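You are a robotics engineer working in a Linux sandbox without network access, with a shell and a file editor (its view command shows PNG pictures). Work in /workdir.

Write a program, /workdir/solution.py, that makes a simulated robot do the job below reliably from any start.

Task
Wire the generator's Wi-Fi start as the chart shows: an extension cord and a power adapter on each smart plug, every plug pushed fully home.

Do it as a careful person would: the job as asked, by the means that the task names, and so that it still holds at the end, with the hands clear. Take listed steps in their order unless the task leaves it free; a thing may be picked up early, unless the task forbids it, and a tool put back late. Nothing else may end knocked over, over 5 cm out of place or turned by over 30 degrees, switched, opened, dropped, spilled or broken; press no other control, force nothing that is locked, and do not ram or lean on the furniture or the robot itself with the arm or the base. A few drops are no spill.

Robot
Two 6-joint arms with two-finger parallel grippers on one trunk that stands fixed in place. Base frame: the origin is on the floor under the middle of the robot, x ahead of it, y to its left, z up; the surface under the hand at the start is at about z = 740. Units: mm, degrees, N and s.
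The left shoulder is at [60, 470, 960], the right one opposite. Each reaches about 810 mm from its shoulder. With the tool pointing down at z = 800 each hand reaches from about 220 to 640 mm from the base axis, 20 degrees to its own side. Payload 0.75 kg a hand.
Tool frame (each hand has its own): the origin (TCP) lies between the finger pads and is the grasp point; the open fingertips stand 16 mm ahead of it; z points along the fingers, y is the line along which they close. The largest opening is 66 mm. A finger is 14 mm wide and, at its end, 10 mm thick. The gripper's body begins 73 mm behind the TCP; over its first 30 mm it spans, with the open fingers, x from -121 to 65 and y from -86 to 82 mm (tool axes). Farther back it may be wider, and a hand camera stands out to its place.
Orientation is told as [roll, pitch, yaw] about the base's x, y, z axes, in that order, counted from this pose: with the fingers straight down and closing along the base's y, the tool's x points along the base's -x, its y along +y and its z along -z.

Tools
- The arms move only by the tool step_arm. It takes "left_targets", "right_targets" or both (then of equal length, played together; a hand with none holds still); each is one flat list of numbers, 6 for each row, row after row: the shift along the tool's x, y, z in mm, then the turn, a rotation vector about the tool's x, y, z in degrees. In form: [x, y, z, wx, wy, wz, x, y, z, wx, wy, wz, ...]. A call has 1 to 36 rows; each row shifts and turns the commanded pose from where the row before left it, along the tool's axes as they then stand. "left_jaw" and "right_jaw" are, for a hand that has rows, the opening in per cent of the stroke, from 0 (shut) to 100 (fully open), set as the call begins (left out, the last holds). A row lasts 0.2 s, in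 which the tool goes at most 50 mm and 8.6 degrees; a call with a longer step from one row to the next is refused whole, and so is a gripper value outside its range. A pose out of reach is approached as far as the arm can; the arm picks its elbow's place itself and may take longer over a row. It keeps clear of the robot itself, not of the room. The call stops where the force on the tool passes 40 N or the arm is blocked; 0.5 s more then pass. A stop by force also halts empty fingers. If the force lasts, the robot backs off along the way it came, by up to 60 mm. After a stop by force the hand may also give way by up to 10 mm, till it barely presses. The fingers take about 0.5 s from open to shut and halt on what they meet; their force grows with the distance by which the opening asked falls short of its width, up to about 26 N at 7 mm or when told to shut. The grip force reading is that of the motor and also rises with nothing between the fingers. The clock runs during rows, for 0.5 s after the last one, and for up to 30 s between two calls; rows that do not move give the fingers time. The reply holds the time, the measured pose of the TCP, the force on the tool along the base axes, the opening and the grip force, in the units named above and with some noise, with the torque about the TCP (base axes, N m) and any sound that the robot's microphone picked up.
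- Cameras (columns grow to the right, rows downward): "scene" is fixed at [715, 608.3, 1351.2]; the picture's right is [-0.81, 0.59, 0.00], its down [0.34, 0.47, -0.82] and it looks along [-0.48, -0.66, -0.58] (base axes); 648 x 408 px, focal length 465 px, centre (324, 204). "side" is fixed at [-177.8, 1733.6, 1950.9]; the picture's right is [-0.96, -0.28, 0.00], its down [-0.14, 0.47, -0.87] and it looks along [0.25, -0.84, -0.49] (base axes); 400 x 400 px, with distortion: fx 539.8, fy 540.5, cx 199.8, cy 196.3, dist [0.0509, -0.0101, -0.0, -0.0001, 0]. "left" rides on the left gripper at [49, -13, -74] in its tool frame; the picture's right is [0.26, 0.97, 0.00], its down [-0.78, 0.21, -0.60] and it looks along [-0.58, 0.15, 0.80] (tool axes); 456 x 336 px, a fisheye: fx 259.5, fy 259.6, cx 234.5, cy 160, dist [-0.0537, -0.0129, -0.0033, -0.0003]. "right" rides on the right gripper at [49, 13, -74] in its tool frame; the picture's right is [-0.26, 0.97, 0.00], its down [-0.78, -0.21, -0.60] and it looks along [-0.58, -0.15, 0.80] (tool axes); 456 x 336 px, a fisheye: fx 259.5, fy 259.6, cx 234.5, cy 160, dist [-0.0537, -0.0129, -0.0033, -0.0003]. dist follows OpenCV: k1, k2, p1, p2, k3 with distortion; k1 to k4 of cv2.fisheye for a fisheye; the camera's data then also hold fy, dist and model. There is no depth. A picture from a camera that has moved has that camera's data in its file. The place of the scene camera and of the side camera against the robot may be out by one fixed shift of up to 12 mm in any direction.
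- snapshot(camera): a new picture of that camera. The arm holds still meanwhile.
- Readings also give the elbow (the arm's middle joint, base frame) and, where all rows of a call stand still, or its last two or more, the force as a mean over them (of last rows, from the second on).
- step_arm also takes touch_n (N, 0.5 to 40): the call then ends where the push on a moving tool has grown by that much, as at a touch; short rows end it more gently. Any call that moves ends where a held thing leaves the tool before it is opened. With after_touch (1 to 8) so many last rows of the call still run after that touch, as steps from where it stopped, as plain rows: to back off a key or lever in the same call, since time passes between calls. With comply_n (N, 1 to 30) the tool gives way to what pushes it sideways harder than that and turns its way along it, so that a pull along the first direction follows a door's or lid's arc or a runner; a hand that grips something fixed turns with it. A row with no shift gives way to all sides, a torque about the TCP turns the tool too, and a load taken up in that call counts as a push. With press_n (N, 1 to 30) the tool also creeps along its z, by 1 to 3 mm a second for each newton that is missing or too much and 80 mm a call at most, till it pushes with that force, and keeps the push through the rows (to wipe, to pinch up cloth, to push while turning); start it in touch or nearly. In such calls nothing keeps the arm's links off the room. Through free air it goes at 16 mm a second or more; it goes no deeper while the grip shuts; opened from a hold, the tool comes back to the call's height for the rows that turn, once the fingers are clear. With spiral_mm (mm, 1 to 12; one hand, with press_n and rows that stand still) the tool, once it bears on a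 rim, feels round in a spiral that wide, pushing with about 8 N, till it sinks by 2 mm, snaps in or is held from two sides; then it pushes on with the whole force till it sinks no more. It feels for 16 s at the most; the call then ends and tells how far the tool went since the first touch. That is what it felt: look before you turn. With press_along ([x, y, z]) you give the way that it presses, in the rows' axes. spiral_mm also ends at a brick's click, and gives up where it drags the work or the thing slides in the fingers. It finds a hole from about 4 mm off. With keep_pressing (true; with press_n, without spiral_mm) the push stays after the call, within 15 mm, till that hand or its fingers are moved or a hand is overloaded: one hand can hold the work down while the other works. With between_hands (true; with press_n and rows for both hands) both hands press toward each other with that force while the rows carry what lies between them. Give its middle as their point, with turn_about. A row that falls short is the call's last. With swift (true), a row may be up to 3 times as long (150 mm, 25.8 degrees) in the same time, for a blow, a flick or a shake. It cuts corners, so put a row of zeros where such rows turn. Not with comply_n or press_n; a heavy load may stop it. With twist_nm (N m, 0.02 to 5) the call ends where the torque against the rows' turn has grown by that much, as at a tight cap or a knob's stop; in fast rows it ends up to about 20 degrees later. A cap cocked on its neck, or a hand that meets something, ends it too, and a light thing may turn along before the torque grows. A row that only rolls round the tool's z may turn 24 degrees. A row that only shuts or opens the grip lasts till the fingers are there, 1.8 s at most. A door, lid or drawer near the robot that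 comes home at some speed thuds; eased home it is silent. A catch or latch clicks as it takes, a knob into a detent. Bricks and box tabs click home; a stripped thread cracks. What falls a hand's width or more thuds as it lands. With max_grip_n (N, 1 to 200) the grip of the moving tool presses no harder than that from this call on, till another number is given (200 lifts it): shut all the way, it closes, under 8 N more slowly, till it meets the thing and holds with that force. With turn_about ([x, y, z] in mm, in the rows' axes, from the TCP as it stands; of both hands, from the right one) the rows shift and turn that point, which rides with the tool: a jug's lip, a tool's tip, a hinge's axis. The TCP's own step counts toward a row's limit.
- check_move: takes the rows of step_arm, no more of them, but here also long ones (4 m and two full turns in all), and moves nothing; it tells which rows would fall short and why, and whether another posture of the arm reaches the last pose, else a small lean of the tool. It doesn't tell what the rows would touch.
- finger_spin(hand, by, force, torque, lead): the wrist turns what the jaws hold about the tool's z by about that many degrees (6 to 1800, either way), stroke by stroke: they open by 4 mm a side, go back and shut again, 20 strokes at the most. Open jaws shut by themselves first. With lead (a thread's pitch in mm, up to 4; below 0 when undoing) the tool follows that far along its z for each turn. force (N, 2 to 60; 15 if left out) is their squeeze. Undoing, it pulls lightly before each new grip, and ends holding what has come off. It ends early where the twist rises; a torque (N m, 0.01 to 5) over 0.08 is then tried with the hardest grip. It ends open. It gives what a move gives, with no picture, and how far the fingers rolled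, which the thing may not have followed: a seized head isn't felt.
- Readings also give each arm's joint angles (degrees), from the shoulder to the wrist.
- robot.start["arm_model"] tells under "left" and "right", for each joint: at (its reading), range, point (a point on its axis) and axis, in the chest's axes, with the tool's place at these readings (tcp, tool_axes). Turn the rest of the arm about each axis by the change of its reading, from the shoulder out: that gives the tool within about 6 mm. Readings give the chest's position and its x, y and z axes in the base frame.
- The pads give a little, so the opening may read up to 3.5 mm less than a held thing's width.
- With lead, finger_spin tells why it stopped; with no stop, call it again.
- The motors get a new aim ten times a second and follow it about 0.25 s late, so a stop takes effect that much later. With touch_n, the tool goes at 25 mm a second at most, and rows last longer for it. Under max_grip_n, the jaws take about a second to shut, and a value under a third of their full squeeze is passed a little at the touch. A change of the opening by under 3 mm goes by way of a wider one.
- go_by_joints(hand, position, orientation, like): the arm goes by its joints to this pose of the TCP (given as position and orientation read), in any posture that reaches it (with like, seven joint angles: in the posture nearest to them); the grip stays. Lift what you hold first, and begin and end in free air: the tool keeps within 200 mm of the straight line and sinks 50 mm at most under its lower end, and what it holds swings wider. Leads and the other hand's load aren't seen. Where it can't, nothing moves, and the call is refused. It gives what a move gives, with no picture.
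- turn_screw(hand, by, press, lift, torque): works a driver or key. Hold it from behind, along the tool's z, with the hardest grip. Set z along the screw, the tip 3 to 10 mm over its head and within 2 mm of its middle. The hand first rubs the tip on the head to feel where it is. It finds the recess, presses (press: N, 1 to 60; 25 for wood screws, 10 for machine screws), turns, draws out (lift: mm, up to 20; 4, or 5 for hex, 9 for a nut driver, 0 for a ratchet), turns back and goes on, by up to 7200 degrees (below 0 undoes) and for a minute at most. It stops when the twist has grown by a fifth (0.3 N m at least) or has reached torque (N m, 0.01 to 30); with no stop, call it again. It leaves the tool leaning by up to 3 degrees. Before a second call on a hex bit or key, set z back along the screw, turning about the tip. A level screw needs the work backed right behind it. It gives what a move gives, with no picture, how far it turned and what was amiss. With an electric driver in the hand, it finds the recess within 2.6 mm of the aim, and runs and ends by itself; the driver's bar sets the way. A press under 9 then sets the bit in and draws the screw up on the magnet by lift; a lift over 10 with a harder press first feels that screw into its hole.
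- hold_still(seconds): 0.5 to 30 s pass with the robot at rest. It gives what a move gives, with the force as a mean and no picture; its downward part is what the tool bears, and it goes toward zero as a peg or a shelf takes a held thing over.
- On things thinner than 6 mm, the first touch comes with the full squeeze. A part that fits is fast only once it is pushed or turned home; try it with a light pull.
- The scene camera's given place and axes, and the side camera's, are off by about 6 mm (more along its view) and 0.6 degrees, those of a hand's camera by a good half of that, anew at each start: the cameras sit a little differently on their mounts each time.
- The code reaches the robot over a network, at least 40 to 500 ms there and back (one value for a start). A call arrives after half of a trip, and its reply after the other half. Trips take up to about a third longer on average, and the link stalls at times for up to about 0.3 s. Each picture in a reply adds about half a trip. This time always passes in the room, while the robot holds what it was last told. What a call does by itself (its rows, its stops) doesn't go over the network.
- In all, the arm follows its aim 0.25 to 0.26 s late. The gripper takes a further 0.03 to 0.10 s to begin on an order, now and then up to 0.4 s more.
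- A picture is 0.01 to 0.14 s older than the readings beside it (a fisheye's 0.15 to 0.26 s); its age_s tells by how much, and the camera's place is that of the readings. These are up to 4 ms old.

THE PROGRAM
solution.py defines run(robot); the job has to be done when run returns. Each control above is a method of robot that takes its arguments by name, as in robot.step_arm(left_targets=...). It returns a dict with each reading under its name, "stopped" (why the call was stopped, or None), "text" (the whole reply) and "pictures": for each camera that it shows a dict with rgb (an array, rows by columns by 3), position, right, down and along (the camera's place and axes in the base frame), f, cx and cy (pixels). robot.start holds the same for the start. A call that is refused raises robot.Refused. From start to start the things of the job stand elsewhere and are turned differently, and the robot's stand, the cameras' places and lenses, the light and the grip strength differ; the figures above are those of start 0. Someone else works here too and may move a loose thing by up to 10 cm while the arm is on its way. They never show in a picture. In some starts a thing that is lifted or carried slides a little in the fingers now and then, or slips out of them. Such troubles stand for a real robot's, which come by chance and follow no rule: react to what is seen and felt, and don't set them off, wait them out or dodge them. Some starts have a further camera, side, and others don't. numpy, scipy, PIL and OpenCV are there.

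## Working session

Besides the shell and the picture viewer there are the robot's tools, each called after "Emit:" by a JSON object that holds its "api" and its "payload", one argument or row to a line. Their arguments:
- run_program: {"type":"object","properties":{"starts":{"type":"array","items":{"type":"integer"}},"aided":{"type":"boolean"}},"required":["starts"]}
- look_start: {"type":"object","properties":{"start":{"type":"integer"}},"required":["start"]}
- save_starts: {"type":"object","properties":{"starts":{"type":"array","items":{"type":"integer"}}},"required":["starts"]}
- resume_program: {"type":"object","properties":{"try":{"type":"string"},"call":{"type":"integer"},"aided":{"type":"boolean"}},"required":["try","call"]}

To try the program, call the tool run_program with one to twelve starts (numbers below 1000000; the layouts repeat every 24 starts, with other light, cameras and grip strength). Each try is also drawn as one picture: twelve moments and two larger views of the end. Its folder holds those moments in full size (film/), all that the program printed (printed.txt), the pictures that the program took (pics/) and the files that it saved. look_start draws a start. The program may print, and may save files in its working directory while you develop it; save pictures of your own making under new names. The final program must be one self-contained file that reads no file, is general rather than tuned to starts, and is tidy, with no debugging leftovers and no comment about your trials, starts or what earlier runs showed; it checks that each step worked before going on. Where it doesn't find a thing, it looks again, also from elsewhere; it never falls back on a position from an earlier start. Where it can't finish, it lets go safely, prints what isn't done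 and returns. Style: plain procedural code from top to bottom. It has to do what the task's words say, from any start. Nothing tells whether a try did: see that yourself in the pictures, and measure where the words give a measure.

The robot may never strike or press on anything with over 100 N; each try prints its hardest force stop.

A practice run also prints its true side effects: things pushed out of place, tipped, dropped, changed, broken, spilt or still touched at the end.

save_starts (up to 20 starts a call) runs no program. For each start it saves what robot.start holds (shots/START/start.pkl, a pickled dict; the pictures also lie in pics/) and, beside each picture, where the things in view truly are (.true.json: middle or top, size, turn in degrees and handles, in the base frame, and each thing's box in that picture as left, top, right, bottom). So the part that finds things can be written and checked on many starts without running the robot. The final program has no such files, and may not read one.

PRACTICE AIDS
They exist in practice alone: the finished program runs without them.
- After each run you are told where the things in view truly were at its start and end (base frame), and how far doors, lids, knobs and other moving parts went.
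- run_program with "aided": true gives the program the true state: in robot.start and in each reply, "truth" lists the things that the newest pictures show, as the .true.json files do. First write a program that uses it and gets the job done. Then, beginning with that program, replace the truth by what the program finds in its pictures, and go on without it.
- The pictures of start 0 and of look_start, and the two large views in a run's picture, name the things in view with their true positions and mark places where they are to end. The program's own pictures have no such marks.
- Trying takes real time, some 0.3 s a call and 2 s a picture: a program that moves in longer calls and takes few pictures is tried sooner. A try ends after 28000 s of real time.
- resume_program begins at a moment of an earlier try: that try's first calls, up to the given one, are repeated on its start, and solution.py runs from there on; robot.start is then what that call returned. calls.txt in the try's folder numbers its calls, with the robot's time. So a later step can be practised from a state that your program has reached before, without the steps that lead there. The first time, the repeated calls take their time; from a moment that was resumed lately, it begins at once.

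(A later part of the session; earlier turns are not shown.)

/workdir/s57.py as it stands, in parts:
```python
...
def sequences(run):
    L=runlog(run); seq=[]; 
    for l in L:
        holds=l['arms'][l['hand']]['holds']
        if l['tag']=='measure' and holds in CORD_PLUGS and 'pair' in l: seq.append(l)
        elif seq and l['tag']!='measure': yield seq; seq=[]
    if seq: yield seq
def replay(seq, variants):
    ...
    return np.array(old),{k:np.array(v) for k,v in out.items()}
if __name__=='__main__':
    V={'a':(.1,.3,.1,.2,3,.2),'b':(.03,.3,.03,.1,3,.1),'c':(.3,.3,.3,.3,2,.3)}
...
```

```bash
cd /workdir && cat > s58.py <<'EOF'
exec(open('s57.py').read().split("if __name__")[0])
V={'a':(.1,.1,.1,.1,3,.1),'c':(.3,.1,.3,.1,2,.1),'d':(.3,.3,.3,.3,2,.3),'e':(.6,.1,.6,.1,2,.1)}
R=[]
for d in sorted(glob.glob('runs/'+sys.argv[1])):
    for seq in sequences(d[5:]):
        if len(seq)>25:
            old,new=replay(seq,V); print(d,seq[0]['call'],'long')
            for i in np.where(old[:,0]>.55)[0][::2]: print('  ',seq[i]['call'],old[i].round(1),*[new[k][i,:3].round(1) for k in V])
        else: old,new=replay(seq,V)
        I=np.where((old[:,0]>1.9)&(old[:,0]<8))[0]
        if len(I): R.append([old[I[0]]]+[new[k][I[0],:3] for k in V])
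R=np.array(R); print(len(R)); print('mean',R.mean(0)); print('sd',R.std(0)); print('z sorted'); print(np.sort(R[:,:,2],0).T.round(1))
EOF
(python3 s58.py '038_*' > v/o1.txt & python3 s58.py '03[67]_*' > v/o2.txt; wait); cat v/o1.txt; tail -22 v/o2.txt
```

```text
runs/038_start116 542 long
   553 [0.7 0.4 0.6] [ 0.3  0.2 -0.6] [0.5 0.2 0. ] [ 0.5  0.4 -0. ] [0.5 0.2 0.2]
   560 [0.7 0.1 0.4] [ 0.3 -0.1 -1.8] [ 0.4 -0.1 -0.8] [ 0.4  0.1 -1. ] [ 0.4 -0.1 -0.6]
   567 [0.7 0.2 1.5] [ 0.3 -0.  -0.9] [ 0.3 -0.  -0.5] [ 0.3  0.1 -0.5] [ 0.3 -0.  -0.4]
   579 [0.6 0.1 1. ] [ 0.2 -0.  -1.6] [ 0.2 -0.  -1.7] [ 0.3  0.  -1.7] [ 0.2 -0.1 -1.9]
   593 [0.7 0.1 2.4] [ 0.3 -0.1 -0.5] [ 0.3 -0.1 -1.1] [ 0.3 -0.1 -1.1] [ 0.3 -0.1 -1.5]
   619 [0.8 0.2 2.5] [ 0.3  0.  -0.6] [ 0.3 -0.  -1.4] [ 0.3 -0.1 -1.6] [ 0.3 -0.1 -1.6]
runs/038_start117 384 long
   390 [1.1 0.3 0.1] [ 1.   0.2 -0.2] [ 1.   0.2 -0.3] [ 1.1  0.3 -0.2] [ 1.1  0.2 -0.4]
   399 [0.8 0.8 0.3] [-0.   0.5 -2.5] [ 0.5  0.4 -1.4] [ 0.5  0.7 -1.1] [ 0.5  0.4 -1.6]
   408 [ 0.7  0.5 -0.6] [-0.2  0.2 -3.9] [ 0.1  0.2 -3.2] [ 0.3  0.3 -2.8] [ 0.2  0.2 -3.6]
   421 [0.9 0.6 1.3] [ 0.   0.2 -1.5] [ 0.2  0.2 -1.6] [ 0.4  0.3 -1.3] [ 0.2  0.2 -1.8]
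   439 [0.8 0.6 0.9] [-1.3  0.4 -1.3] [ 0.   0.3 -1.9] [ 0.2  0.3 -1.8] [ 0.2  0.3 -2.1]
   453 [0.6 0.1 1.8] [-1.5 -0.2  0.2] [-0.  -0.3 -0.6] [ 0.  -0.3 -0.7] [ 0.1 -0.3 -0.9]
   460 [ 0.6  0.9 -2.2] [-1.5  0.8 -3.7] [-0.1  0.6 -4.6] [-0.   0.7 -4.6] [-0.   0.6 -5. ]
   471 [1. 1. 0.] [-4.3  0.8 -1.9] [-2.8  0.6 -3.1] [-2.7  0.8 -2.7] [-2.7  0.6 -3.7]
   478 [ 1.   0.4 -0.9] [-4.5  0.1 -3. ] [-3.  -0.  -4.3] [-2.8  0.1 -3.9] [-2.9 -0.1 -4.8]
   489 [1.7 0.8 3.2] [-3.7  0.5  1.2] [-2.2  0.3  0.1] [-2.   0.4  0.3] [-2.   0.3 -0.3]
   498 [ 0.6 -0.2 -2.6] [-4.9 -0.5 -4.7] [-3.4 -0.7 -6. ] [-3.2 -0.6 -5.5] [-3.2 -0.7 -6.5]
17
mean [[3.11 0.21 0.05]
 [2.92 0.19 0.08]
 [3.   0.18 0.03]
 [3.01 0.2  0.09]
 [3.06 0.18 0.02]]
sd [[1.23 0.12 0.99]
 [1.35 0.13 1.07]
 [1.31 0.13 0.97]
 [1.31 0.11 0.83]
 [1.21 0.14 0.96]]
z sorted
[[-0.8 -0.7 -0.6 -0.6 -0.6 -0.4 -0.3 -0.3 -0.3 -0.1 -0.1 -0.1  0.   0.3  0.4  2.3  2.8]
 [-1.7 -0.9 -0.9 -0.5 -0.3 -0.3 -0.3 -0.2 -0.1 -0.1 -0.1 -0.   0.1  0.7  0.9  2.3  2.8]
 [-1.7 -0.8 -0.6 -0.6 -0.6 -0.4 -0.2 -0.1 -0.1  0.   0.   0.1  0.1  0.1  0.7  1.8  2.8]
 [-1.  -0.5 -0.4 -0.3 -0.3 -0.2 -0.2 -0.2 -0.1 -0.1 -0.  -0.   0.1  0.1  0.6  1.3  2.8]
 [-1.7 -0.8 -0.7 -0.6 -0.5 -0.5 -0.2 -0.2 -0.1 -0.   0.1  0.1  0.1  0.3  0.7  1.5  2.8]]
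34
mean [[ 2.88  0.16 -0.21]
 [ 2.87  0.12 -0.3 ]
 [ 2.87  0.12 -0.27]
 [ 2.87  0.18 -0.2 ]
 [ 2.87  0.12 -0.28]]
sd [[0.66 0.14 0.65]
 [0.65 0.2  0.42]
 [0.65 0.2  0.46]
 [0.65 0.15 0.35]
 [0.65 0.2  0.49]]
z sorted
[[-1.4 -0.9 -0.9 -0.9 -0.8 -0.7 -0.6 -0.5 -0.5 -0.5 -0.4 -0.4 -0.4 -0.4 -0.4 -0.4 -0.4 -0.3 -0.3 -0.3 -0.3 -0.3 -0.2 -0.2 -0.2 -0.2 -0.1  0.   0.1  0.6  1.1  1.2  1.4
   1.6]
 [-1.4 -1.2 -0.8 -0.8 -0.8 -0.6 -0.6 -0.6 -0.5 -0.5 -0.4 -0.4 -0.4 -0.4 -0.4 -0.4 -0.3 -0.2 -0.2 -0.2 -0.2 -0.2 -0.2 -0.1 -0.1 -0.1 -0.  -0.  -0.   0.1  0.1  0.3  0.3
   0.9]
 [-1.5 -1.2 -0.8 -0.8 -0.7 -0.6 -0.6 -0.6 -0.5 -0.5 -0.5 -0.4 -0.4 -0.4 -0.4 -0.3 -0.3 -0.3 -0.3 -0.3 -0.2 -0.2 -0.2 -0.1 -0.1  0.   0.   0.1  0.2  0.3  0.4  0.4  0.4
   0.8]
 [-1.2 -0.7 -0.7 -0.5 -0.5 -0.5 -0.5 -0.5 -0.5 -0.4 -0.4 -0.4 -0.3 -0.3 -0.3 -0.3 -0.2 -0.2 -0.2 -0.1 -0.1 -0.1 -0.1 -0.  -0.  -0.   0.   0.   0.1  0.1  0.3  0.3  0.4
   0.7]
 [-1.6 -1.2 -0.8 -0.8 -0.8 -0.7 -0.7 -0.6 -0.6 -0.6 -0.5 -0.5 -0.4 -0.4 -0.3 -0.3 -0.3 -0.3 -0.3 -0.2 -0.2 -0.2 -0.1 -0.1 -0.1  0.1  0.1  0.1  0.2  0.3  0.4  0.4  0.5
   0.8]]
```

```bash
cd /workdir && wc -l src/*.py && cat mk.sh && cat src/i_insert.py
```

```text
   60 src/a_geom.py
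  140 src/b_shapes.py
  231 src/c_vision.py
  130 src/d_detect.py
  223 src/e_arms.py
  189 src/f_room.py
  259 src/g_look.py
  392 src/h_handle.py
  260 src/i_insert.py
   54 src/j_run.py
 1938 total
#!/bin/bash
# no arguments: the final program; else the sources with the given development files
cd /workdir; cat src/*.py "$@" > solution.py; python3 -m py_compile solution.py


# ---------------------------------------------------------------- plugging in
# A seat is the held thing's pose in its host's axes once it is home. The host is a box, or is held by the other hand.
# The link is the host's pose as the cameras measured it, in the axes of the hand that holds it or else of the base.

def holders(host):
    return [hand for hand in SIDE if ARMS[hand]['holds'] == host]


def anchor(host):
    return next((tool_now(hand) for hand in holders(host)), np.eye(4))


def prong_length(hand):
    return max(solid[:, 0].max() for solid, _ in SHAPES[kind_of(ARMS[hand]['holds'])]['solids'])


def prong_tips(hand, home):
    """How deep the prongs are in, and how far off the middle."""
    return carry(inverse(home) @ held_pose(hand), (prong_length(hand), 0, 0))


def backed_off(hand, home, gap):
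    """The tool's pose with the held thing this far short of home."""
    return home @ pose((-gap, 0, 0)) @ inverse(ARMS[hand]['grasp'])


def measure(hand, host, link, unsure=False):
    """Looks at the held thing and its host together; renews the grasps and returns the link."""
    hands = [hand] + holders(host)
    views = [look(looker) for looker in hands]
    shapes = [held_shape(hand, host), shape_of(host)]
    if host in FIXTURES:
        bare = max(carry(inverse(link), held_pose(hand)[:3, 3])[2], .5)
        shapes[0]['solids'] = [(np.minimum(solid, (bare, 99, 99)), mix) for solid, mix in shapes[0]['solids']]
    priors = ([inverse(held_pose(hand)) @ anchor(host) @ link]
              + [inverse(ARMS[looker]['mount']) @ ARMS[looker]['grasp'] for looker in hands])
    starts = [pose((shift, 0, 0)) @ priors[0] for shift in ((0, -4, 4) if unsure else (0,))]
    if unsure and host in FIXTURES:
        found = refine(views[0], shapes[1], link, 28, (4, 4, 4, 2, 2, 2), covering=covers(shapes[0], priors[1]))
        starts = [inverse(priors[1]) @ found['T']]
    spreads = [(4, 3, 3, 1.5, 1.5, 1.5)] + [(1, 1, .3, .3, .3, .3) if host in FIXTURES else (1, 1, 1, 2, 2, 2)] * len(hands)
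    poses, matches = max((fit_pair(views, shapes, [start] + priors[1:], priors, spreads) for start in starts),
                         key=lambda result: sum(result[1][1::2]))
    for looker, T in zip(hands, poses[1:]):
        ARMS[looker]['grasp'] = ARMS[looker]['mount'] @ T
    link = inverse(anchor(host)) @ held_pose(hand) @ poses[0]
    astray = any(length(link[:3, 3] - ARMS[holder]['grasp'][:3, 3]) > 10 for holder in holders(host))
    if astray or min(matches[::2]) < .3 or max(matches[1::2]) < .35:
        raise Trouble(f'the {ARMS[hand]["holds"]} is not seen at the {host}')
    return link


def enter(hand, host, seat, link):
    """Lines the prongs up before their holes and slips them in with little force.
    Prongs that miss skid over the face, so the next try starts from the other side of the holes."""
    spots_to_try = [(0, 0), (0, 0), (0, 0), (0, .9), (0, -.9), (.7, .3), (-.7, .3), (0, 1.8), (0, -1.8),
                    (.7, -.7), (-.7, -.7), (0, 2.7), (0, -2.7)]
    skids, aside = [], np.array((0, .9 * (host in FIXTURES)))
    for attempt in range(45):
        home = anchor(host) @ link @ seat @ pose((0, *aside))
        run_up(hand, backed_off(hand, home, prong_length(hand) + (1.8 if attempt else 3.5)), home[:3, 0], attempt)
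        link = measure(hand, host, link)
        home = anchor(host) @ link @ seat
        depth, *start = prong_tips(hand, home)
        if length(start - aside) > 1 or length(angles(inverse(home) @ held_pose(hand))) > 3:
            continue
        for way, force in ((2 - depth, 5), (2, 0)):
            aims = onward(hand, pose(home[:3, 0] * way) @ tool_now(hand))
            drive({hand: aims + [aims[-1] + give(hand, home[:3, 3], force * home[:3, 0])]}, pace=1.5)
            link = measure(hand, host, link)
            depth, *end = prong_tips(hand, anchor(host) @ link @ seat)
            if depth > 1.9:
                return link
            if depth < .6:
                break
        go_straight(hand, pose(-4 * home[:3, 0]) @ tool_now(hand), pace=4)
        skids.append(np.subtract(end, start))
        if len(skids) == len(spots_to_try):
            break
        aside = np.clip(spots_to_try[len(skids)] - np.mean(skids, axis=0) * (.5, .9)[len(skids) % 2], -3.5, 3.5)
    raise Trouble(f'the {ARMS[hand]["holds"]} does not enter the {host}')


def push(hand, host, seat, link, most):
    """Pushes along the prongs, harder step by step, until they snap home."""
    braced = {holder: joints_now(holder) for holder in holders(host)}
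    for force in (6, *range(12, most + 1, 3)):
        home = anchor(host) @ link @ seat
        way, point = home[:3, 0], home[:3, 3]
        gap = prong_length(hand) - prong_tips(hand, home)[0]
        if 'snap' in HEARD or gap < -4 or max(length(force_now(either)) for either in SIDE) > 33:
            break
        goal = backed_off(hand, home, gap - 1)
        q = solve(hand, goal)
        aims = {holder: [aim_for(holder, joints) + give(holder, point, -force * way)]
                for holder, joints in braced.items()}
        aims[hand] = [aim_for(hand, q, np.clip((solve(hand, pose(way) @ goal) - q) / .03, -1, 1))
                      + give(hand, point, force * way)]
        drive(aims, pace=2.5)


def push_home(hand, host, seat, link):
    """Pushes until the held thing is heard or seen to be home, easing off and lining it up anew in between."""
    name = ARMS[hand]['holds']
    LOOSE.add(name)
    gaps = []
    for most in (30, 42, 48, 48):
        attempt_to(push, hand, host, seat, link, most)
        attempt_to(relax, [hand] + holders(host))
        if 'snap' not in HEARD:
            with suppress(Trouble):
                link = measure(hand, host, link)
                gaps.append(prong_length(hand) - prong_tips(hand, anchor(host) @ link @ seat)[0])
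        if 'snap' in HEARD or len(gaps) > 2 and max(gaps[-2:]) < 1.3:
            LOOSE.discard(name)
            return


def insert(hand, host, seat):
    """From just before its host, puts the held thing in."""
    for holder in [hand] + holders(host):
        check_grasp(holder, host)
    link = next((ARMS[holder]['grasp'] for holder in holders(host)), PLACES[host])
    go_straight(hand, backed_off(hand, anchor(host) @ link @ seat, prong_length(hand) + 9))
    HEARD.discard('snap')
    push_home(hand, host, seat, enter(hand, host, seat, measure(hand, host, link, True)))


def box_seat(hand, box, label):
    """Of the ways in which the held thing fits a box's socket, the one that the hand takes most freely."""
    room, points = obstacles(), hand_points(round(opening_now(hand)) + 12)
    rolls = range(0, 360, 15 if box == 'relay' else 180)
    seats = [pose((0, SOCKET_GAP * (1 if label == 'STOP' else -1), 0), turn((0, 0, roll)) @ turn((0, 90, 0)))
             for roll in rolls]

    def freedom(seat):
        poses = [backed_off(hand, PLACES[box] @ seat, gap) for gap in (9, 45)]
        return ease(hand, poses, points, room) + min(slack(solve(hand, T)) for T in poses) / 100

    seat = max(seats, key=freedom)
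    if freedom(seat) < 0:
        raise Trouble(f'the hand cannot reach {label} on the {box}')
    return seat


def leave_in_box(hand, box, seat):
    arm = ARMS[hand]
    SEATS[arm['holds']] = box, seat
    RELEASES[arm['holds']] = tool_now(hand), {key: arm[key] for key in ('holds', 'grasp', 'hold')}
    note_place(box, PLACES[box])
    let_go(hand)


def uncover(hand, name):
    """A cord that is in the outlet may have dragged its smart plug up to this plug or across its cord.
    Lays that smart plug farther back."""
    for smart in [host for socket, (host, _) in SEATS.items()
                  if 'socket' in socket and socket.replace('socket', 'plug') in SEATS]:
        find(hand, smart)
        find(hand, name)
        x, y, _ = PLACES[name][:3, 3]
        if PLACES[smart][0, 3] < x + 65 and y < PLACES['outlet'][1, 3]:
            fetch(SIDE, smart, lambda T: T[0, 3] > min(x + 90, 520) and abs(heading(T) - 90) < 35, 8, hand)


def plug_into_box(name, box, label):
    hand = FIXTURES[box]
    park(OTHER[hand])
    if name in CORD_PLUGS and not attempt_to(uncover, hand, name):
        recover()
    pick(hand, name)
    seat = box_seat(hand, box, label)
    travel(hand, backed_off(hand, PLACES[box] @ seat, 40), pace=25)
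    insert(hand, box, seat)
    leave_in_box(hand, box, seat)


def check_plug(name):
    """Takes hold of a plug in a box again, and pushes it home if it has come up. If it is gone, so is its seat."""
    (box, seat), (T, holding) = SEATS[name], RELEASES[name]
    hand = FIXTURES[box]
    park(OTHER[hand])
    travel(hand, T @ pose((0, 0, -45)), **jaw(hand, holding['hold'].width + 16))
    go_straight(hand, T, pace=8)
    grip(hand, 0)
    del SEATS[name]
    if opening_now(hand) < holding['hold'].width * .6:
        raise Trouble(f'the {name} has come out of the {box}')
    ARMS[hand].update(holding)
    HEARD.discard('snap')
    link, depth = held_pose(hand) @ inverse(seat), 0
    with suppress(Trouble):
        check_grasp(hand, box)
        link = measure(hand, box, PLACES[box], True)
        depth = prong_tips(hand, link @ seat)[0]
    if name in LOOSE or depth < prong_length(hand) - 1:
        push_home(hand, box, seat, link)
    if name in LOOSE:
        raise Trouble(f'the {name} does not go home')
    leave_in_box(hand, box, seat)


def meeting(host, seat):
    """The seat, or its upside down twin, and the tools' poses for joining what the hands hold.
    They meet low and close to where the host lay, so that a cord keeps its shape."""
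    def tools(place, roll, seat):
        T = place @ pose(rotation=(roll, 0, 0))
        return {'left': T @ inverse(ARMS['left']['grasp'] @ seat), 'right': T @ inverse(ARMS['right']['grasp'])}

    roll, seat = min(product(range(0, 360, 45), (seat, seat @ pose(rotation=(180, 0, 0)))),
                     key=lambda choice: max(T[2, 2] for T in tools(np.eye(4), *choice).values()))
    room, points = obstacles(), {hand: laden_points(hand) for hand in SIDE}
    near = PLACES[host] @ seat @ pose((-35, 0, 0))
    shifts = range(-180, 181, 30)
    places = sorted(product(shifts, shifts, (0, 20, 40, 70, 100), range(54, 127, 12)),
                    key=lambda place: length((place[0], place[1], 2 * place[2], 2.5 * (place[3] - heading(near)))))
    for least in (.7, .1):
        for x, y, z, yaw in places:
            poses = tools(pose((near[0, 3] + x, near[1, 3] + y, BENCH + 50 + z), (0, 0, yaw)), roll, seat)
            away = pose(turn((0, 0, yaw)) @ (-40, 0, 0)) @ poses['right']
            if (tethered(ARMS['right']['holds'], poses['right'] @ ARMS['right']['grasp'])
                    and all(twist(hand, T) < CORDED_TWIST for hand, T in poses.items())
                    and ease('right', [poses['right'], away], points['right'], room, 10) > least
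                    and ease('left', [poses['left']], points['left'], room, 10) > least):
                return seat, poses['left'], away
    raise Trouble('the hands have no room to meet')


def stand_by(other):
    """Lifts the right hand just clear of where the left has to go. Farther back it would run over its lead."""
    x, y, _ = tool_now('right')[:3, 3]
    edge = carry(other, hand_points(STROKE))[:, 1].min()
    travel('right', leaning((np.clip(x, 330, 500), min(y, edge - 90), BENCH + 80), 90, 35), pace=25)


def join(host, facing, name, seat):
    """Plugs a thing, with the right hand, into a host in the left, and lays both down by the smart plug."""
    park('right')
    grasp = within_reach('left', host, facing)
    park('left')
    pick('right', name)
    stand_by(grasp_pose(host, PLACES[host], grasp))
    pick('left', host, facing)
    seat, left, right = meeting(host, seat)
    travel('left', left, pace=25)
    relax(['left'])
    travel('right', right, pace=25)
    insert('right', host, seat)
    if family(host) == 'smart plug':
        keeper, SEATS[name] = 'left', (host, seat)
    else:
        keeper, SEATS[host] = 'right', (name, inverse(seat))
    let_go(OTHER[keeper])
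    if keeper == 'right':
        plug = host.replace('socket', 'plug')
        glance('left', plug, PLACES[plug][:3, 3], distance=230)
    park(OTHER[keeper])
    lay_down(keeper)
```

```bash
cd /workdir && cat src/h_handle.py
```

```text
# ---------------------------------------------------------------- picking up and putting down

# The fingers lean toward the thing's x axis turned by facing and swing; the pads meet it at point, where it is
# width across; the fingertips stay above the bench by clear; the wrist is wound up by no more than twist.
Grasp = namedtuple('Grasp', 'point width facing swing tilt clear cost twist', defaults=[360])
CORDED_TWIST = 50  # a wrist wound farther would have to swing a cord the long way round
PADS = {'cord': ((-14, 0), 26.6, 2.), 'barrel': ((-12, 0), 12.6, 1.5),
        'smart plug': ((-18.5, 5.1), 61.7, 3.), 'adapter': ((-18, 0), 55.4, 3.)}


def working_grasps(name, facing=0):
    """The grasps that leave a thing's mating face free and in the camera's sight."""
    point, width, clear = PADS[family(name)]
    swings = {'barrel': (0, 5, -5, 10, -10, 20, -20), 'cord': (0, 4, -4)}.get(family(name), (0,))
    corded = any(family(other) != 'smart plug' for other, _ in members(name))
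    most = CORDED_TWIST if corded else 360
    return [Grasp(point, width, facing, swing, tilt, clear, abs(swing) * width / 300 + cost, most)
            for tilt, cost in {35: 0, 32: .15, 39: .15, 43: .4, 29.5: .45}.items() for swing in swings]


def next_grasps(name):
    """The hand and the plainest grasp for a loose thing's next joint, if it has one to make."""
    joined = [family(other) for other, _ in members(name)]
    if joined[0] == 'smart plug':
        takers = [('left', 180)] if 'adapter' not in joined else [('right', 0)] if 'cord' not in joined else []
    else:
        takers = [('left' if joined[0] == 'cord' else 'right', 0)]
    return [(hand, working_grasps(name, facing)[0]) for hand, facing in takers]


def carrying_grasps(name, by_cord=False):
    """The grasps that serve just to move a thing: also above a cord that lies beside it, by its tail or prongs,
    or across its faces. Or else those by its cord."""
    point, width, clear = PADS[family(name)]
    holds = {'cord': [(point, width, 0, 3, 0), (point, width, 0, 9, .15), ((-40, 0), 17, 0, 3, .3)]
             + [((-6, y), width, 0, 6, .4) for y in (-3, 3)],
             'barrel': [(point, width, 0, clear, 0)],
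             'smart plug': [(point, width, 0, 9, 0), ((-18.5, 22), 37.1, 90, 9, .1), ((-18.5, -19), 37.1, 90, 9, .2)],
             'adapter': [(point, width, 0, 9, 0)] + [((-18, y), 35.9, 90, 9, .2) for y in (-20, 20)]}[family(name)]
    if by_cord:
        holds = [((x, 0), 8, 0, 1.5, -x / 150) for x in (-70, -95, -120, -145) if family(name) == 'cord']
    grasps = [Grasp(point, width, facing + flip, swing, tilt, clear, cost + abs(tilt) / 150 + abs(swing) / 40)
              for point, width, facing, clear, cost in holds if not facing or len(members(name)) == 1
              for flip in (0, 180) for swing in ((0, 12, -12) if width < 40 else (0,))
              for tilt in (0, 12, -12, 24, -24, 35, -35, -43, -50)]
    if name in CORD_PLUGS and not by_cord:
        grasps += [Grasp((13, 0), 14, facing, 0, tilt, 3, .7)
                   for facing, tilt in ((180, 24), (180, 35), (0, -24), (0, -35), (0, -43))]
    return [grasp for grasp in grasps if in_sight(name, grasp)]


def in_sight(name, grasp):
    """Whether the camera sees the thing well from just above a grasp."""
    camera = hovering(grasp_pose(name, np.eye(4), grasp), 25) @ MOUNTS['left']
    _, down, along = middle(SHAPES[kind_of(name)], inverse(camera))
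    return abs(down) < .6 * along


def grasp_opening(grasp):
    spare = 20 if grasp.facing % 180 or grasp.point[0] < -50 else 11
    return min(round(grasp.width + spare + abs(grasp.swing) / 4), STROKE)


def grasp_pose(name, T, grasp):
    """The tool's pose for a grasp on a thing that lies at T."""
    up = T[:3, 2] * np.sign(T[2, 2]) if family(name) in ('smart plug', 'adapter') else np.array((0, 0, 1.))
    side = np.cross(up, T[:3, 0]) / length(np.cross(up, T[:3, 0]))
    frame = pose(carry(T, (*grasp.point, 0)), np.c_[T[:3, 0], side, np.cross(T[:3, 0], side)])
    tilt = np.radians(grasp.tilt)
    reach = (SHAPES[kind_of(name)]['rest'] - grasp.clear - 7 * abs(np.sin(tilt))) / np.cos(tilt)
    return frame @ leaning((0, 0, 0), grasp.facing + grasp.swing, grasp.tilt) @ pose((0, 0, reach - 16))


def downward(T):
    """The way to come down to a grasp so that the camera keeps the thing in sight."""
    way = T[:3, :3] @ (-.574, 0, .819) - (0, 0, 1)
    return way / length(way)


def hovering(T, height):
    return pose(height * downward(T) / downward(T)[2]) @ T


def grasp_ease(hand, name, T, grasp, room):
    goal = grasp_pose(name, T, grasp)
    if twist(hand, goal) > grasp.twist:
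        return -1
    return ease(hand, [goal, hovering(goal, 25), hovering(goal, 50)], hand_points(grasp_opening(grasp)), room, floor=-6)


def best_grasps(hands, name, grasps, room, least):
    """The hands and grasps that can take a thing where it lies with the least ease given, the best first."""
    rated = [(grasp.cost - freedom + FUMBLES.count((hand, name, grasp.point, grasp.facing)), hand, grasp)
             for hand in hands for grasp in grasps
             for freedom in [grasp_ease(hand, name, PLACES[name], grasp, room)] if freedom > least]
    return [(hand, grasp) for _, hand, grasp in sorted(rated)]


def places_near(name, T, turns):
    """Flat poses for a thing round about a pose, each with how far off it is, the nearest first."""
    shifts = np.arange(-200, 201, 20)
    shape = SHAPES[kind_of(name)]
    centre = middle(shape, np.eye(4)) * (1, 1, 0)
    x, y, _ = carry(T, centre)
    for way, dx, dy, yaw in sorted((np.hypot(dx, dy) + abs(yaw), dx, dy, yaw)
                                   for dx, dy, yaw in product(shifts, shifts, turns)):
        place = pose((x + dx, y + dy, BENCH + shape['rest']), (0, 0, heading(T) + yaw)) @ pose(-centre)
        if EDGES['near'] < x + dx < 580 and -420 < y + dy < 330 and tethered(name, place):
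            yield way, place


def settled(name, T, grasp):
    """Where a thing comes to rest that is moved to T. A cord springs its end round toward the line from its bend."""
    if family(name) != 'cord':
        return T
    was = heading(PLACES[name])
    aside = (turn((0, 0, -was)) @ (T[:3, 3] - PLACES[name][:3, 3]))[1]
    spring = wrap(was + np.degrees(np.arctan(aside / BEND)) - heading(T)) * (.55 if grasp.point[0] > -20 else .9)
    return T @ pose((-40, 0, 0), (0, 0, spring)) @ pose((40, 0, 0))


def graspable(hand, name, grasps):
    """A test of places, from 0 to 1: could the hand take the thing there, even if its cord springs it round a little?"""
    room = obstacles([name])
    springs = (0, 12, -12) if family(name) in ('cord', 'barrel') else (0,)

    def able(T, yaw, least):
        return any(grasp_ease(hand, name, T @ pose(rotation=(0, 0, yaw)), grasp, room) > least for grasp in grasps)

    return lambda T: able(T, 0, .5) and np.mean([able(T, yaw, .1) for yaw in springs])


def out_of_the_way(name, other, grasp):
    """A test of places: would the thing there leave room for a grasp on another?"""
    solids = np.array([walls(carry(T, solid)) for member, T in members(name)
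                       for solid in [bounds(kind_of(member))] + [brick(*TRAIL)] * (family(member) == 'cord')])
    needed = carry(grasp_pose(other, PLACES[other], grasp), hand_points(grasp_opening(grasp)))
    return lambda T: outside(carry(inverse(T), needed), solids) > 8


def loose_others(name):
    """The other things that are not plugged in, the nearest first."""
    return sorted((other for other in PLACES if ' ' in other and other != name and other not in SEATS),
                  key=lambda other: length(PLACES[other][:3, 3] - PLACES[name][:3, 3]))


def free_place(hand, name, grasp, suits):
    """The nearest place that passes a test, where a hand can lay a thing clear of others.
    Places are shunned where it would spoil a grasp to come, or from which it had to be moved again."""
    room, body = obstacles([name]), load_points(name)
    wishes = [out_of_the_way(name, other, later) for other in loose_others(name) for taker, later in next_grasps(other)
              if grasp_ease(taker, other, PLACES[other], later, obstacles([name, other])) > .15]
    start = twist(hand, grasp_pose(name, PLACES[name], grasp))
    turns = (0, 15, -15, 30, -30) + ((45, -45) if cord_ends(name) else (60, -60, 90, -90, 135, -135, 180))
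    hanging = max(overhang(name, PLACES[name]) + 10, 40)
    best, least = None, np.inf
    for way, T in places_near(name, PLACES[name], turns):
        if way > least:
            break
        rest = settled(name, T, grasp)
        placed = np.vstack([carry(T, body), carry(rest, body)])
        gap = clearance(placed, room)
        repeats = sum(other == name and length(point - T[:3, 3]) < 45 for other, point in LAID)
        cost = way + 4 * max(30 - gap, 0) + 100 * repeats
        if (gap > 8 and cost < least and placed[:, 0].min() > EDGES['near'] + 7 and overhang(name, rest) < hanging
                and suits(rest) and grasp_ease(hand, name, T, grasp, room) > .15
                and abs(twist(hand, grasp_pose(name, T, grasp)) - start) < 200):
            cost += 200 * (1 - suits(rest)) + 70 * sum(not wish(rest) for wish in wishes)
            if cost < least:
                best, least = T, cost
    return best


def sight(hand, name, radius, least):
    """Looks at a thing from close by and notes where it lies."""
    view, shape = look(hand), shape_of(name)
    round_shape = family(name) in ('cord', 'barrel')
    turns = [(roll, 0, yaw) for yaw in ((-8, 0, 8) if radius > 10 else (0,))
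             for roll in ((0, 90) if family(name) == 'cord' and radius > 10 else (0,))]
    found = refine(view, shape, PLACES[name], radius, (6, 6, 3, 8 if round_shape else 2, 3, 6), turns)
    if found['match'] < (least if colour_share(view, shape, found['T']) > .5 else .75):
        raise Trouble(f'the {name} is not where it was')
    note_place(name, grounded(shape, found))


def fall_short(hand, goal):
    """How far a hand has stopped from its goal. If it has met something on the way down, it stops pressing on it."""
    short = tool_now(hand)[:3, 3] - goal[:3, 3]
    if short[2] > 2.5:
        relax([hand])
    return short


def take(hand, name, grasp, working):
    """Comes down on a thing, guided by the camera, shuts the fingers and lifts it."""
    def goal():
        return grasp_pose(name, PLACES[name], grasp)

    over = 2 * SHAPES[kind_of(name)]['rest'] - grasp.clear + 4
    room_to_err = np.clip((grasp_opening(grasp) - grasp.width) / 6, .8, 2)
    travel(hand, hovering(goal(), over + 30), **jaw(hand, grasp_opening(grasp)))
    sight(hand, name, 30, .55 if working else .4)
    for attempt in range(8):
        run_up(hand, hovering(goal(), over), downward(goal()), attempt)
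        sight(hand, name, 6, .55 if working else .4)
        miss = offset(inverse(hovering(goal(), over)) @ tool_now(hand))
        if abs(miss[1]) < room_to_err and length(miss[:3]) < 3 and length(miss[3:]) < 3:
            break
    else:
        raise Trouble(f'the hand does not settle over the {name}')
    for _ in range(2):
        drive({hand: onward(hand, goal())}, pace=8)
        if tool_now(hand)[2, 3] < goal()[2, 3] + 2.5 or force_now(hand)[2] > 7:
            break
    short = fall_short(hand, goal())
    tips = carry(tool_now(hand), [(0, side * (opening_now(hand) / 2 + 2), 18) for side in (1, -1)])
    if length(short) < 13:
        grip(hand, 0)
    blocked = length(short) >= 13 or opening_now(hand) > grasp.width + (3.5 if working else 10)
    if blocked or short[2] > 4.5:
        SNAGS.extend(tips)
    if blocked:
        raise Trouble(f'something is in the way at the {name}')
    grasp = grasp._replace(swing=0, clear=grasp.clear + max(short[2] - 1, 0))
    flat = pose((0, 0, 0), (0 if PLACES[name][2, 2] > 0 or family(name) != 'smart plug' else 180, 0, 0))
    inside = inverse(grasp_pose(name, flat, grasp)) @ flat
    if family(name) == 'cord' and working and 18 < opening_now(hand) < 23:
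        inside = inside @ pose(rotation=(90, 0, 0))
    elif opening_now(hand) < grasp.width - (4 if working else grasp.width / 2):
        raise Trouble(f'the fingers did not shut squarely on the {name}')
    ARMS[hand].update(holds=name, grasp=inside, hold=grasp)
    for end, _ in cord_ends(name):
        CORDS.pop(end.split()[0], None)
    go_straight(hand, hovering(tool_now(hand), 30))


def held_pose(hand):
    return tool_now(hand) @ ARMS[hand]['grasp']


def held_shape(hand, host=None):
    """The shape of what a hand holds. Over a box its prongs look dark instead of bright."""
    shape = shape_of(ARMS[hand]['holds'])
    return {**shape, 'solids': [(solid, 'black' if mix == 'white' and host in FIXTURES else mix)
                                for solid, mix in shape['solids']]}


def check_grasp(hand, host=None):
    """Measures how the thing sits in the fingers, where it may have slid, pivoted or rolled, and that it still sits well.
    At the host it has been measured before, and is taken to have shifted only if that fits better."""
    arm, view, shape = ARMS[hand], look(hand), held_shape(hand, host)
    pivots = range(-12, 13, 3) if family(arm['holds']) == 'cord' else [0]
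    rolls = range(-60, 61, 15) if len(pivots) > 1 and not host and opening_now(hand) > 26.7 else [0]
    guesses = [tool_now(hand) @ pose((0, 0, 8), (0, angle, 0)) @ pose((0, 0, -8)) @ arm['grasp']
               @ pose(rotation=(roll, 0, 0)) for angle in pivots for roll in rolls]
    found = max((refine(view, shape, T, 16, (4, 4, 4, 2, 2, 2)) for T in guesses), key=lambda found: found['match'])
    if host:
        steady = refine(view, shape, held_pose(hand), 0, (2, 2, 1, 1, 1, 1))
        found = steady if steady['match'] > found['match'] - (.025 if len(pivots) > 1 else .08) else found
    if found['match'] < (.3 if host else .5):
        raise Trouble(f'the {arm["holds"]} is not seen in the fingers')
    arm['grasp'] = arm['mount'] @ found['T']
    usual = (*arm['hold'].point, 4 * (family(arm['holds']) == 'barrel'))
    along, *across = carry(inverse(arm['grasp']), (0, 0, 8)) - usual
    lean = np.degrees(np.arcsin(abs(arm['grasp'][2, 0])))
    if abs(along) > 7 or length(across) > 6 or not 25 < lean < 52:
        raise Trouble(f'the {arm["holds"]} has shifted in the fingers')


def let_go(hand):
    """Opens the fingers and draws the hand back."""
    arm = ARMS[hand]
    if arm['holds'] and arm['holds'] not in SEATS:
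        note_place(arm['holds'], held_pose(hand))
    arm['holds'] = None
    grip(hand, opening_now(hand) + 12)
    T = tool_now(hand)
    go_straight(hand, raised(T @ pose((0, 0, -25)), 25))


def put_down(hand, T):
    arm = ARMS[hand]
    goal = grasp_pose(arm['holds'], T, arm['hold'])
    travel(hand, hovering(goal, 25), pace=25)
    go_straight(hand, goal, pace=8)
    fall_short(hand, goal)
    let_go(hand)


def lay_down(hand):
    """Puts what the hand holds on the nearest free place; a smart plug where it can be taken for its next joint."""
    name, grasp = ARMS[hand]['holds'], ARMS[hand]['hold']
    note_place(name, held_pose(hand))
    tests = [graspable(taker, name, [later]) for taker, later in next_grasps(name) if family(name) == 'smart plug']
    for suits in tests + [lambda T: True]:
        place = free_place(hand, name, grasp, suits)
        if place is not None:
            return put_down(hand, place)
    raise Trouble(f'there is no room for the {name}')


def fetch(movers, name, suits, shrink, seen_by=None, by_cord=False):
    """Moves a thing, with one of the given hands, to a place that passes a test; tells whether it could."""
    grasps = carrying_grasps(name, by_cord)
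    for mover, grasp in best_grasps(movers, name, grasps, obstacles([name], shrink=shrink), 0)[:12:2]:
        place = free_place(mover, name, grasp, suits)
        if place is not None:
            park(OTHER[mover])
            if mover != seen_by:
                find(mover, name)
            FUMBLES.append((mover, name, grasp.point, grasp.facing))
            take(mover, name, grasp, False)
            put_down(mover, place)
            FUMBLES.pop()
            LAID.append((name, place[:3, 3]))
            if mover != seen_by:
                park(mover)
            return True
    return False


def hand_over(hand, name):
    """If this hand cannot even lift a thing, has the other lay it where it can."""
    grasps = carrying_grasps(name)
    plain = [grasp for grasp in grasps if grasp.tilt in (0, 35) and grasp.cost < .25]
    return (not best_grasps([hand], name, grasps, obstacles([name], shrink=8), 0)
            and fetch([OTHER[hand]], name, graspable(hand, name, plain), 8))


def make_way(hands, name, grasps, shrink):
    """Moves aside a loose neighbour that keeps the hands from these grasps on a thing; tells whether it could."""
    for other in loose_others(name)[:3]:
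        for _, grasp in best_grasps(hands, name, grasps, obstacles([name, other]), .15)[:1]:
            aside = out_of_the_way(other, name, grasp)
            if not aside(PLACES[other]) and fetch(SIDE, other, aside, shrink):
                return True
    return False


def bring_closer(hand, name, facing):
    """Moves a thing at least part of the way to where a hand works best; tells whether it could."""
    def awkward(T):
        return length(T[:2, 3] - (410, 90 * SIDE[hand])) + 2 * abs(wrap(heading(T) + facing + 100 * SIDE[hand]))

    return fetch(SIDE, name, lambda T: awkward(T) < awkward(PLACES[name]) - 70, 8, hand)


def make_room(name):
    """Moves a near neighbour well away from a thing; tells whether it could."""
    def away(T):
        return length(T[:3, 3] - PLACES[name][:3, 3])

    return any(fetch(SIDE, other, lambda T: away(T) > max(away(PLACES[other]) + 70, 200), 8)
               for other in loose_others(name)[:3] if away(PLACES[other]) < 220)


def rearrange(hand, name, facing):
    """Moves a thing or a neighbour so that a hand may get at it; tells whether it could.
    The safest ways come first, but fall back each time they have been tried."""
    working, carrying = working_grasps(name, facing), carrying_grasps(name)
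    suits = graspable(hand, name, working[:1])
    ways = [(fetch, SIDE, name, suits, 0, hand), (make_way, [hand], name, working, 0),
            (fetch, SIDE, name, suits, 8, hand), (make_way, SIDE, name, carrying, 8), (hand_over, hand, name),
            (fetch, SIDE, name, suits, 0, hand, True), (bring_closer, hand, name, facing), (make_room, name)]
    for number in sorted(range(len(ways)), key=lambda number: number + 1.6 * TRIED.count((name, number))):
        TRIED.append((name, number))
        if ways[number][0](*ways[number][1:]):
            return True
        TRIED.pop()
    return False


def within_reach(hand, name, facing=0):
    """Finds a thing and rearranges until a working grasp is possible, if need be a tight one; returns that grasp."""
    grasps = working_grasps(name, facing)
    busy = [other for other in SIDE if ARMS[other]['holds']]
    for moves in range(7):
        find(hand, name)
        choices = best_grasps([hand], name, grasps, obstacles([name], busy), 0 if moves or busy else .15)
        if choices or busy or moves == 6 or not rearrange(hand, name, facing):
            break
    choices = choices or best_grasps([hand], name, grasps, obstacles([name], busy, 8), 0)
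    if not choices:
        raise Trouble(f'the {name} is out of reach')
    return choices[0][1]


def pick(hand, name, facing=0):
    take(hand, name, within_reach(hand, name, facing), True)
    check_grasp(hand)
```

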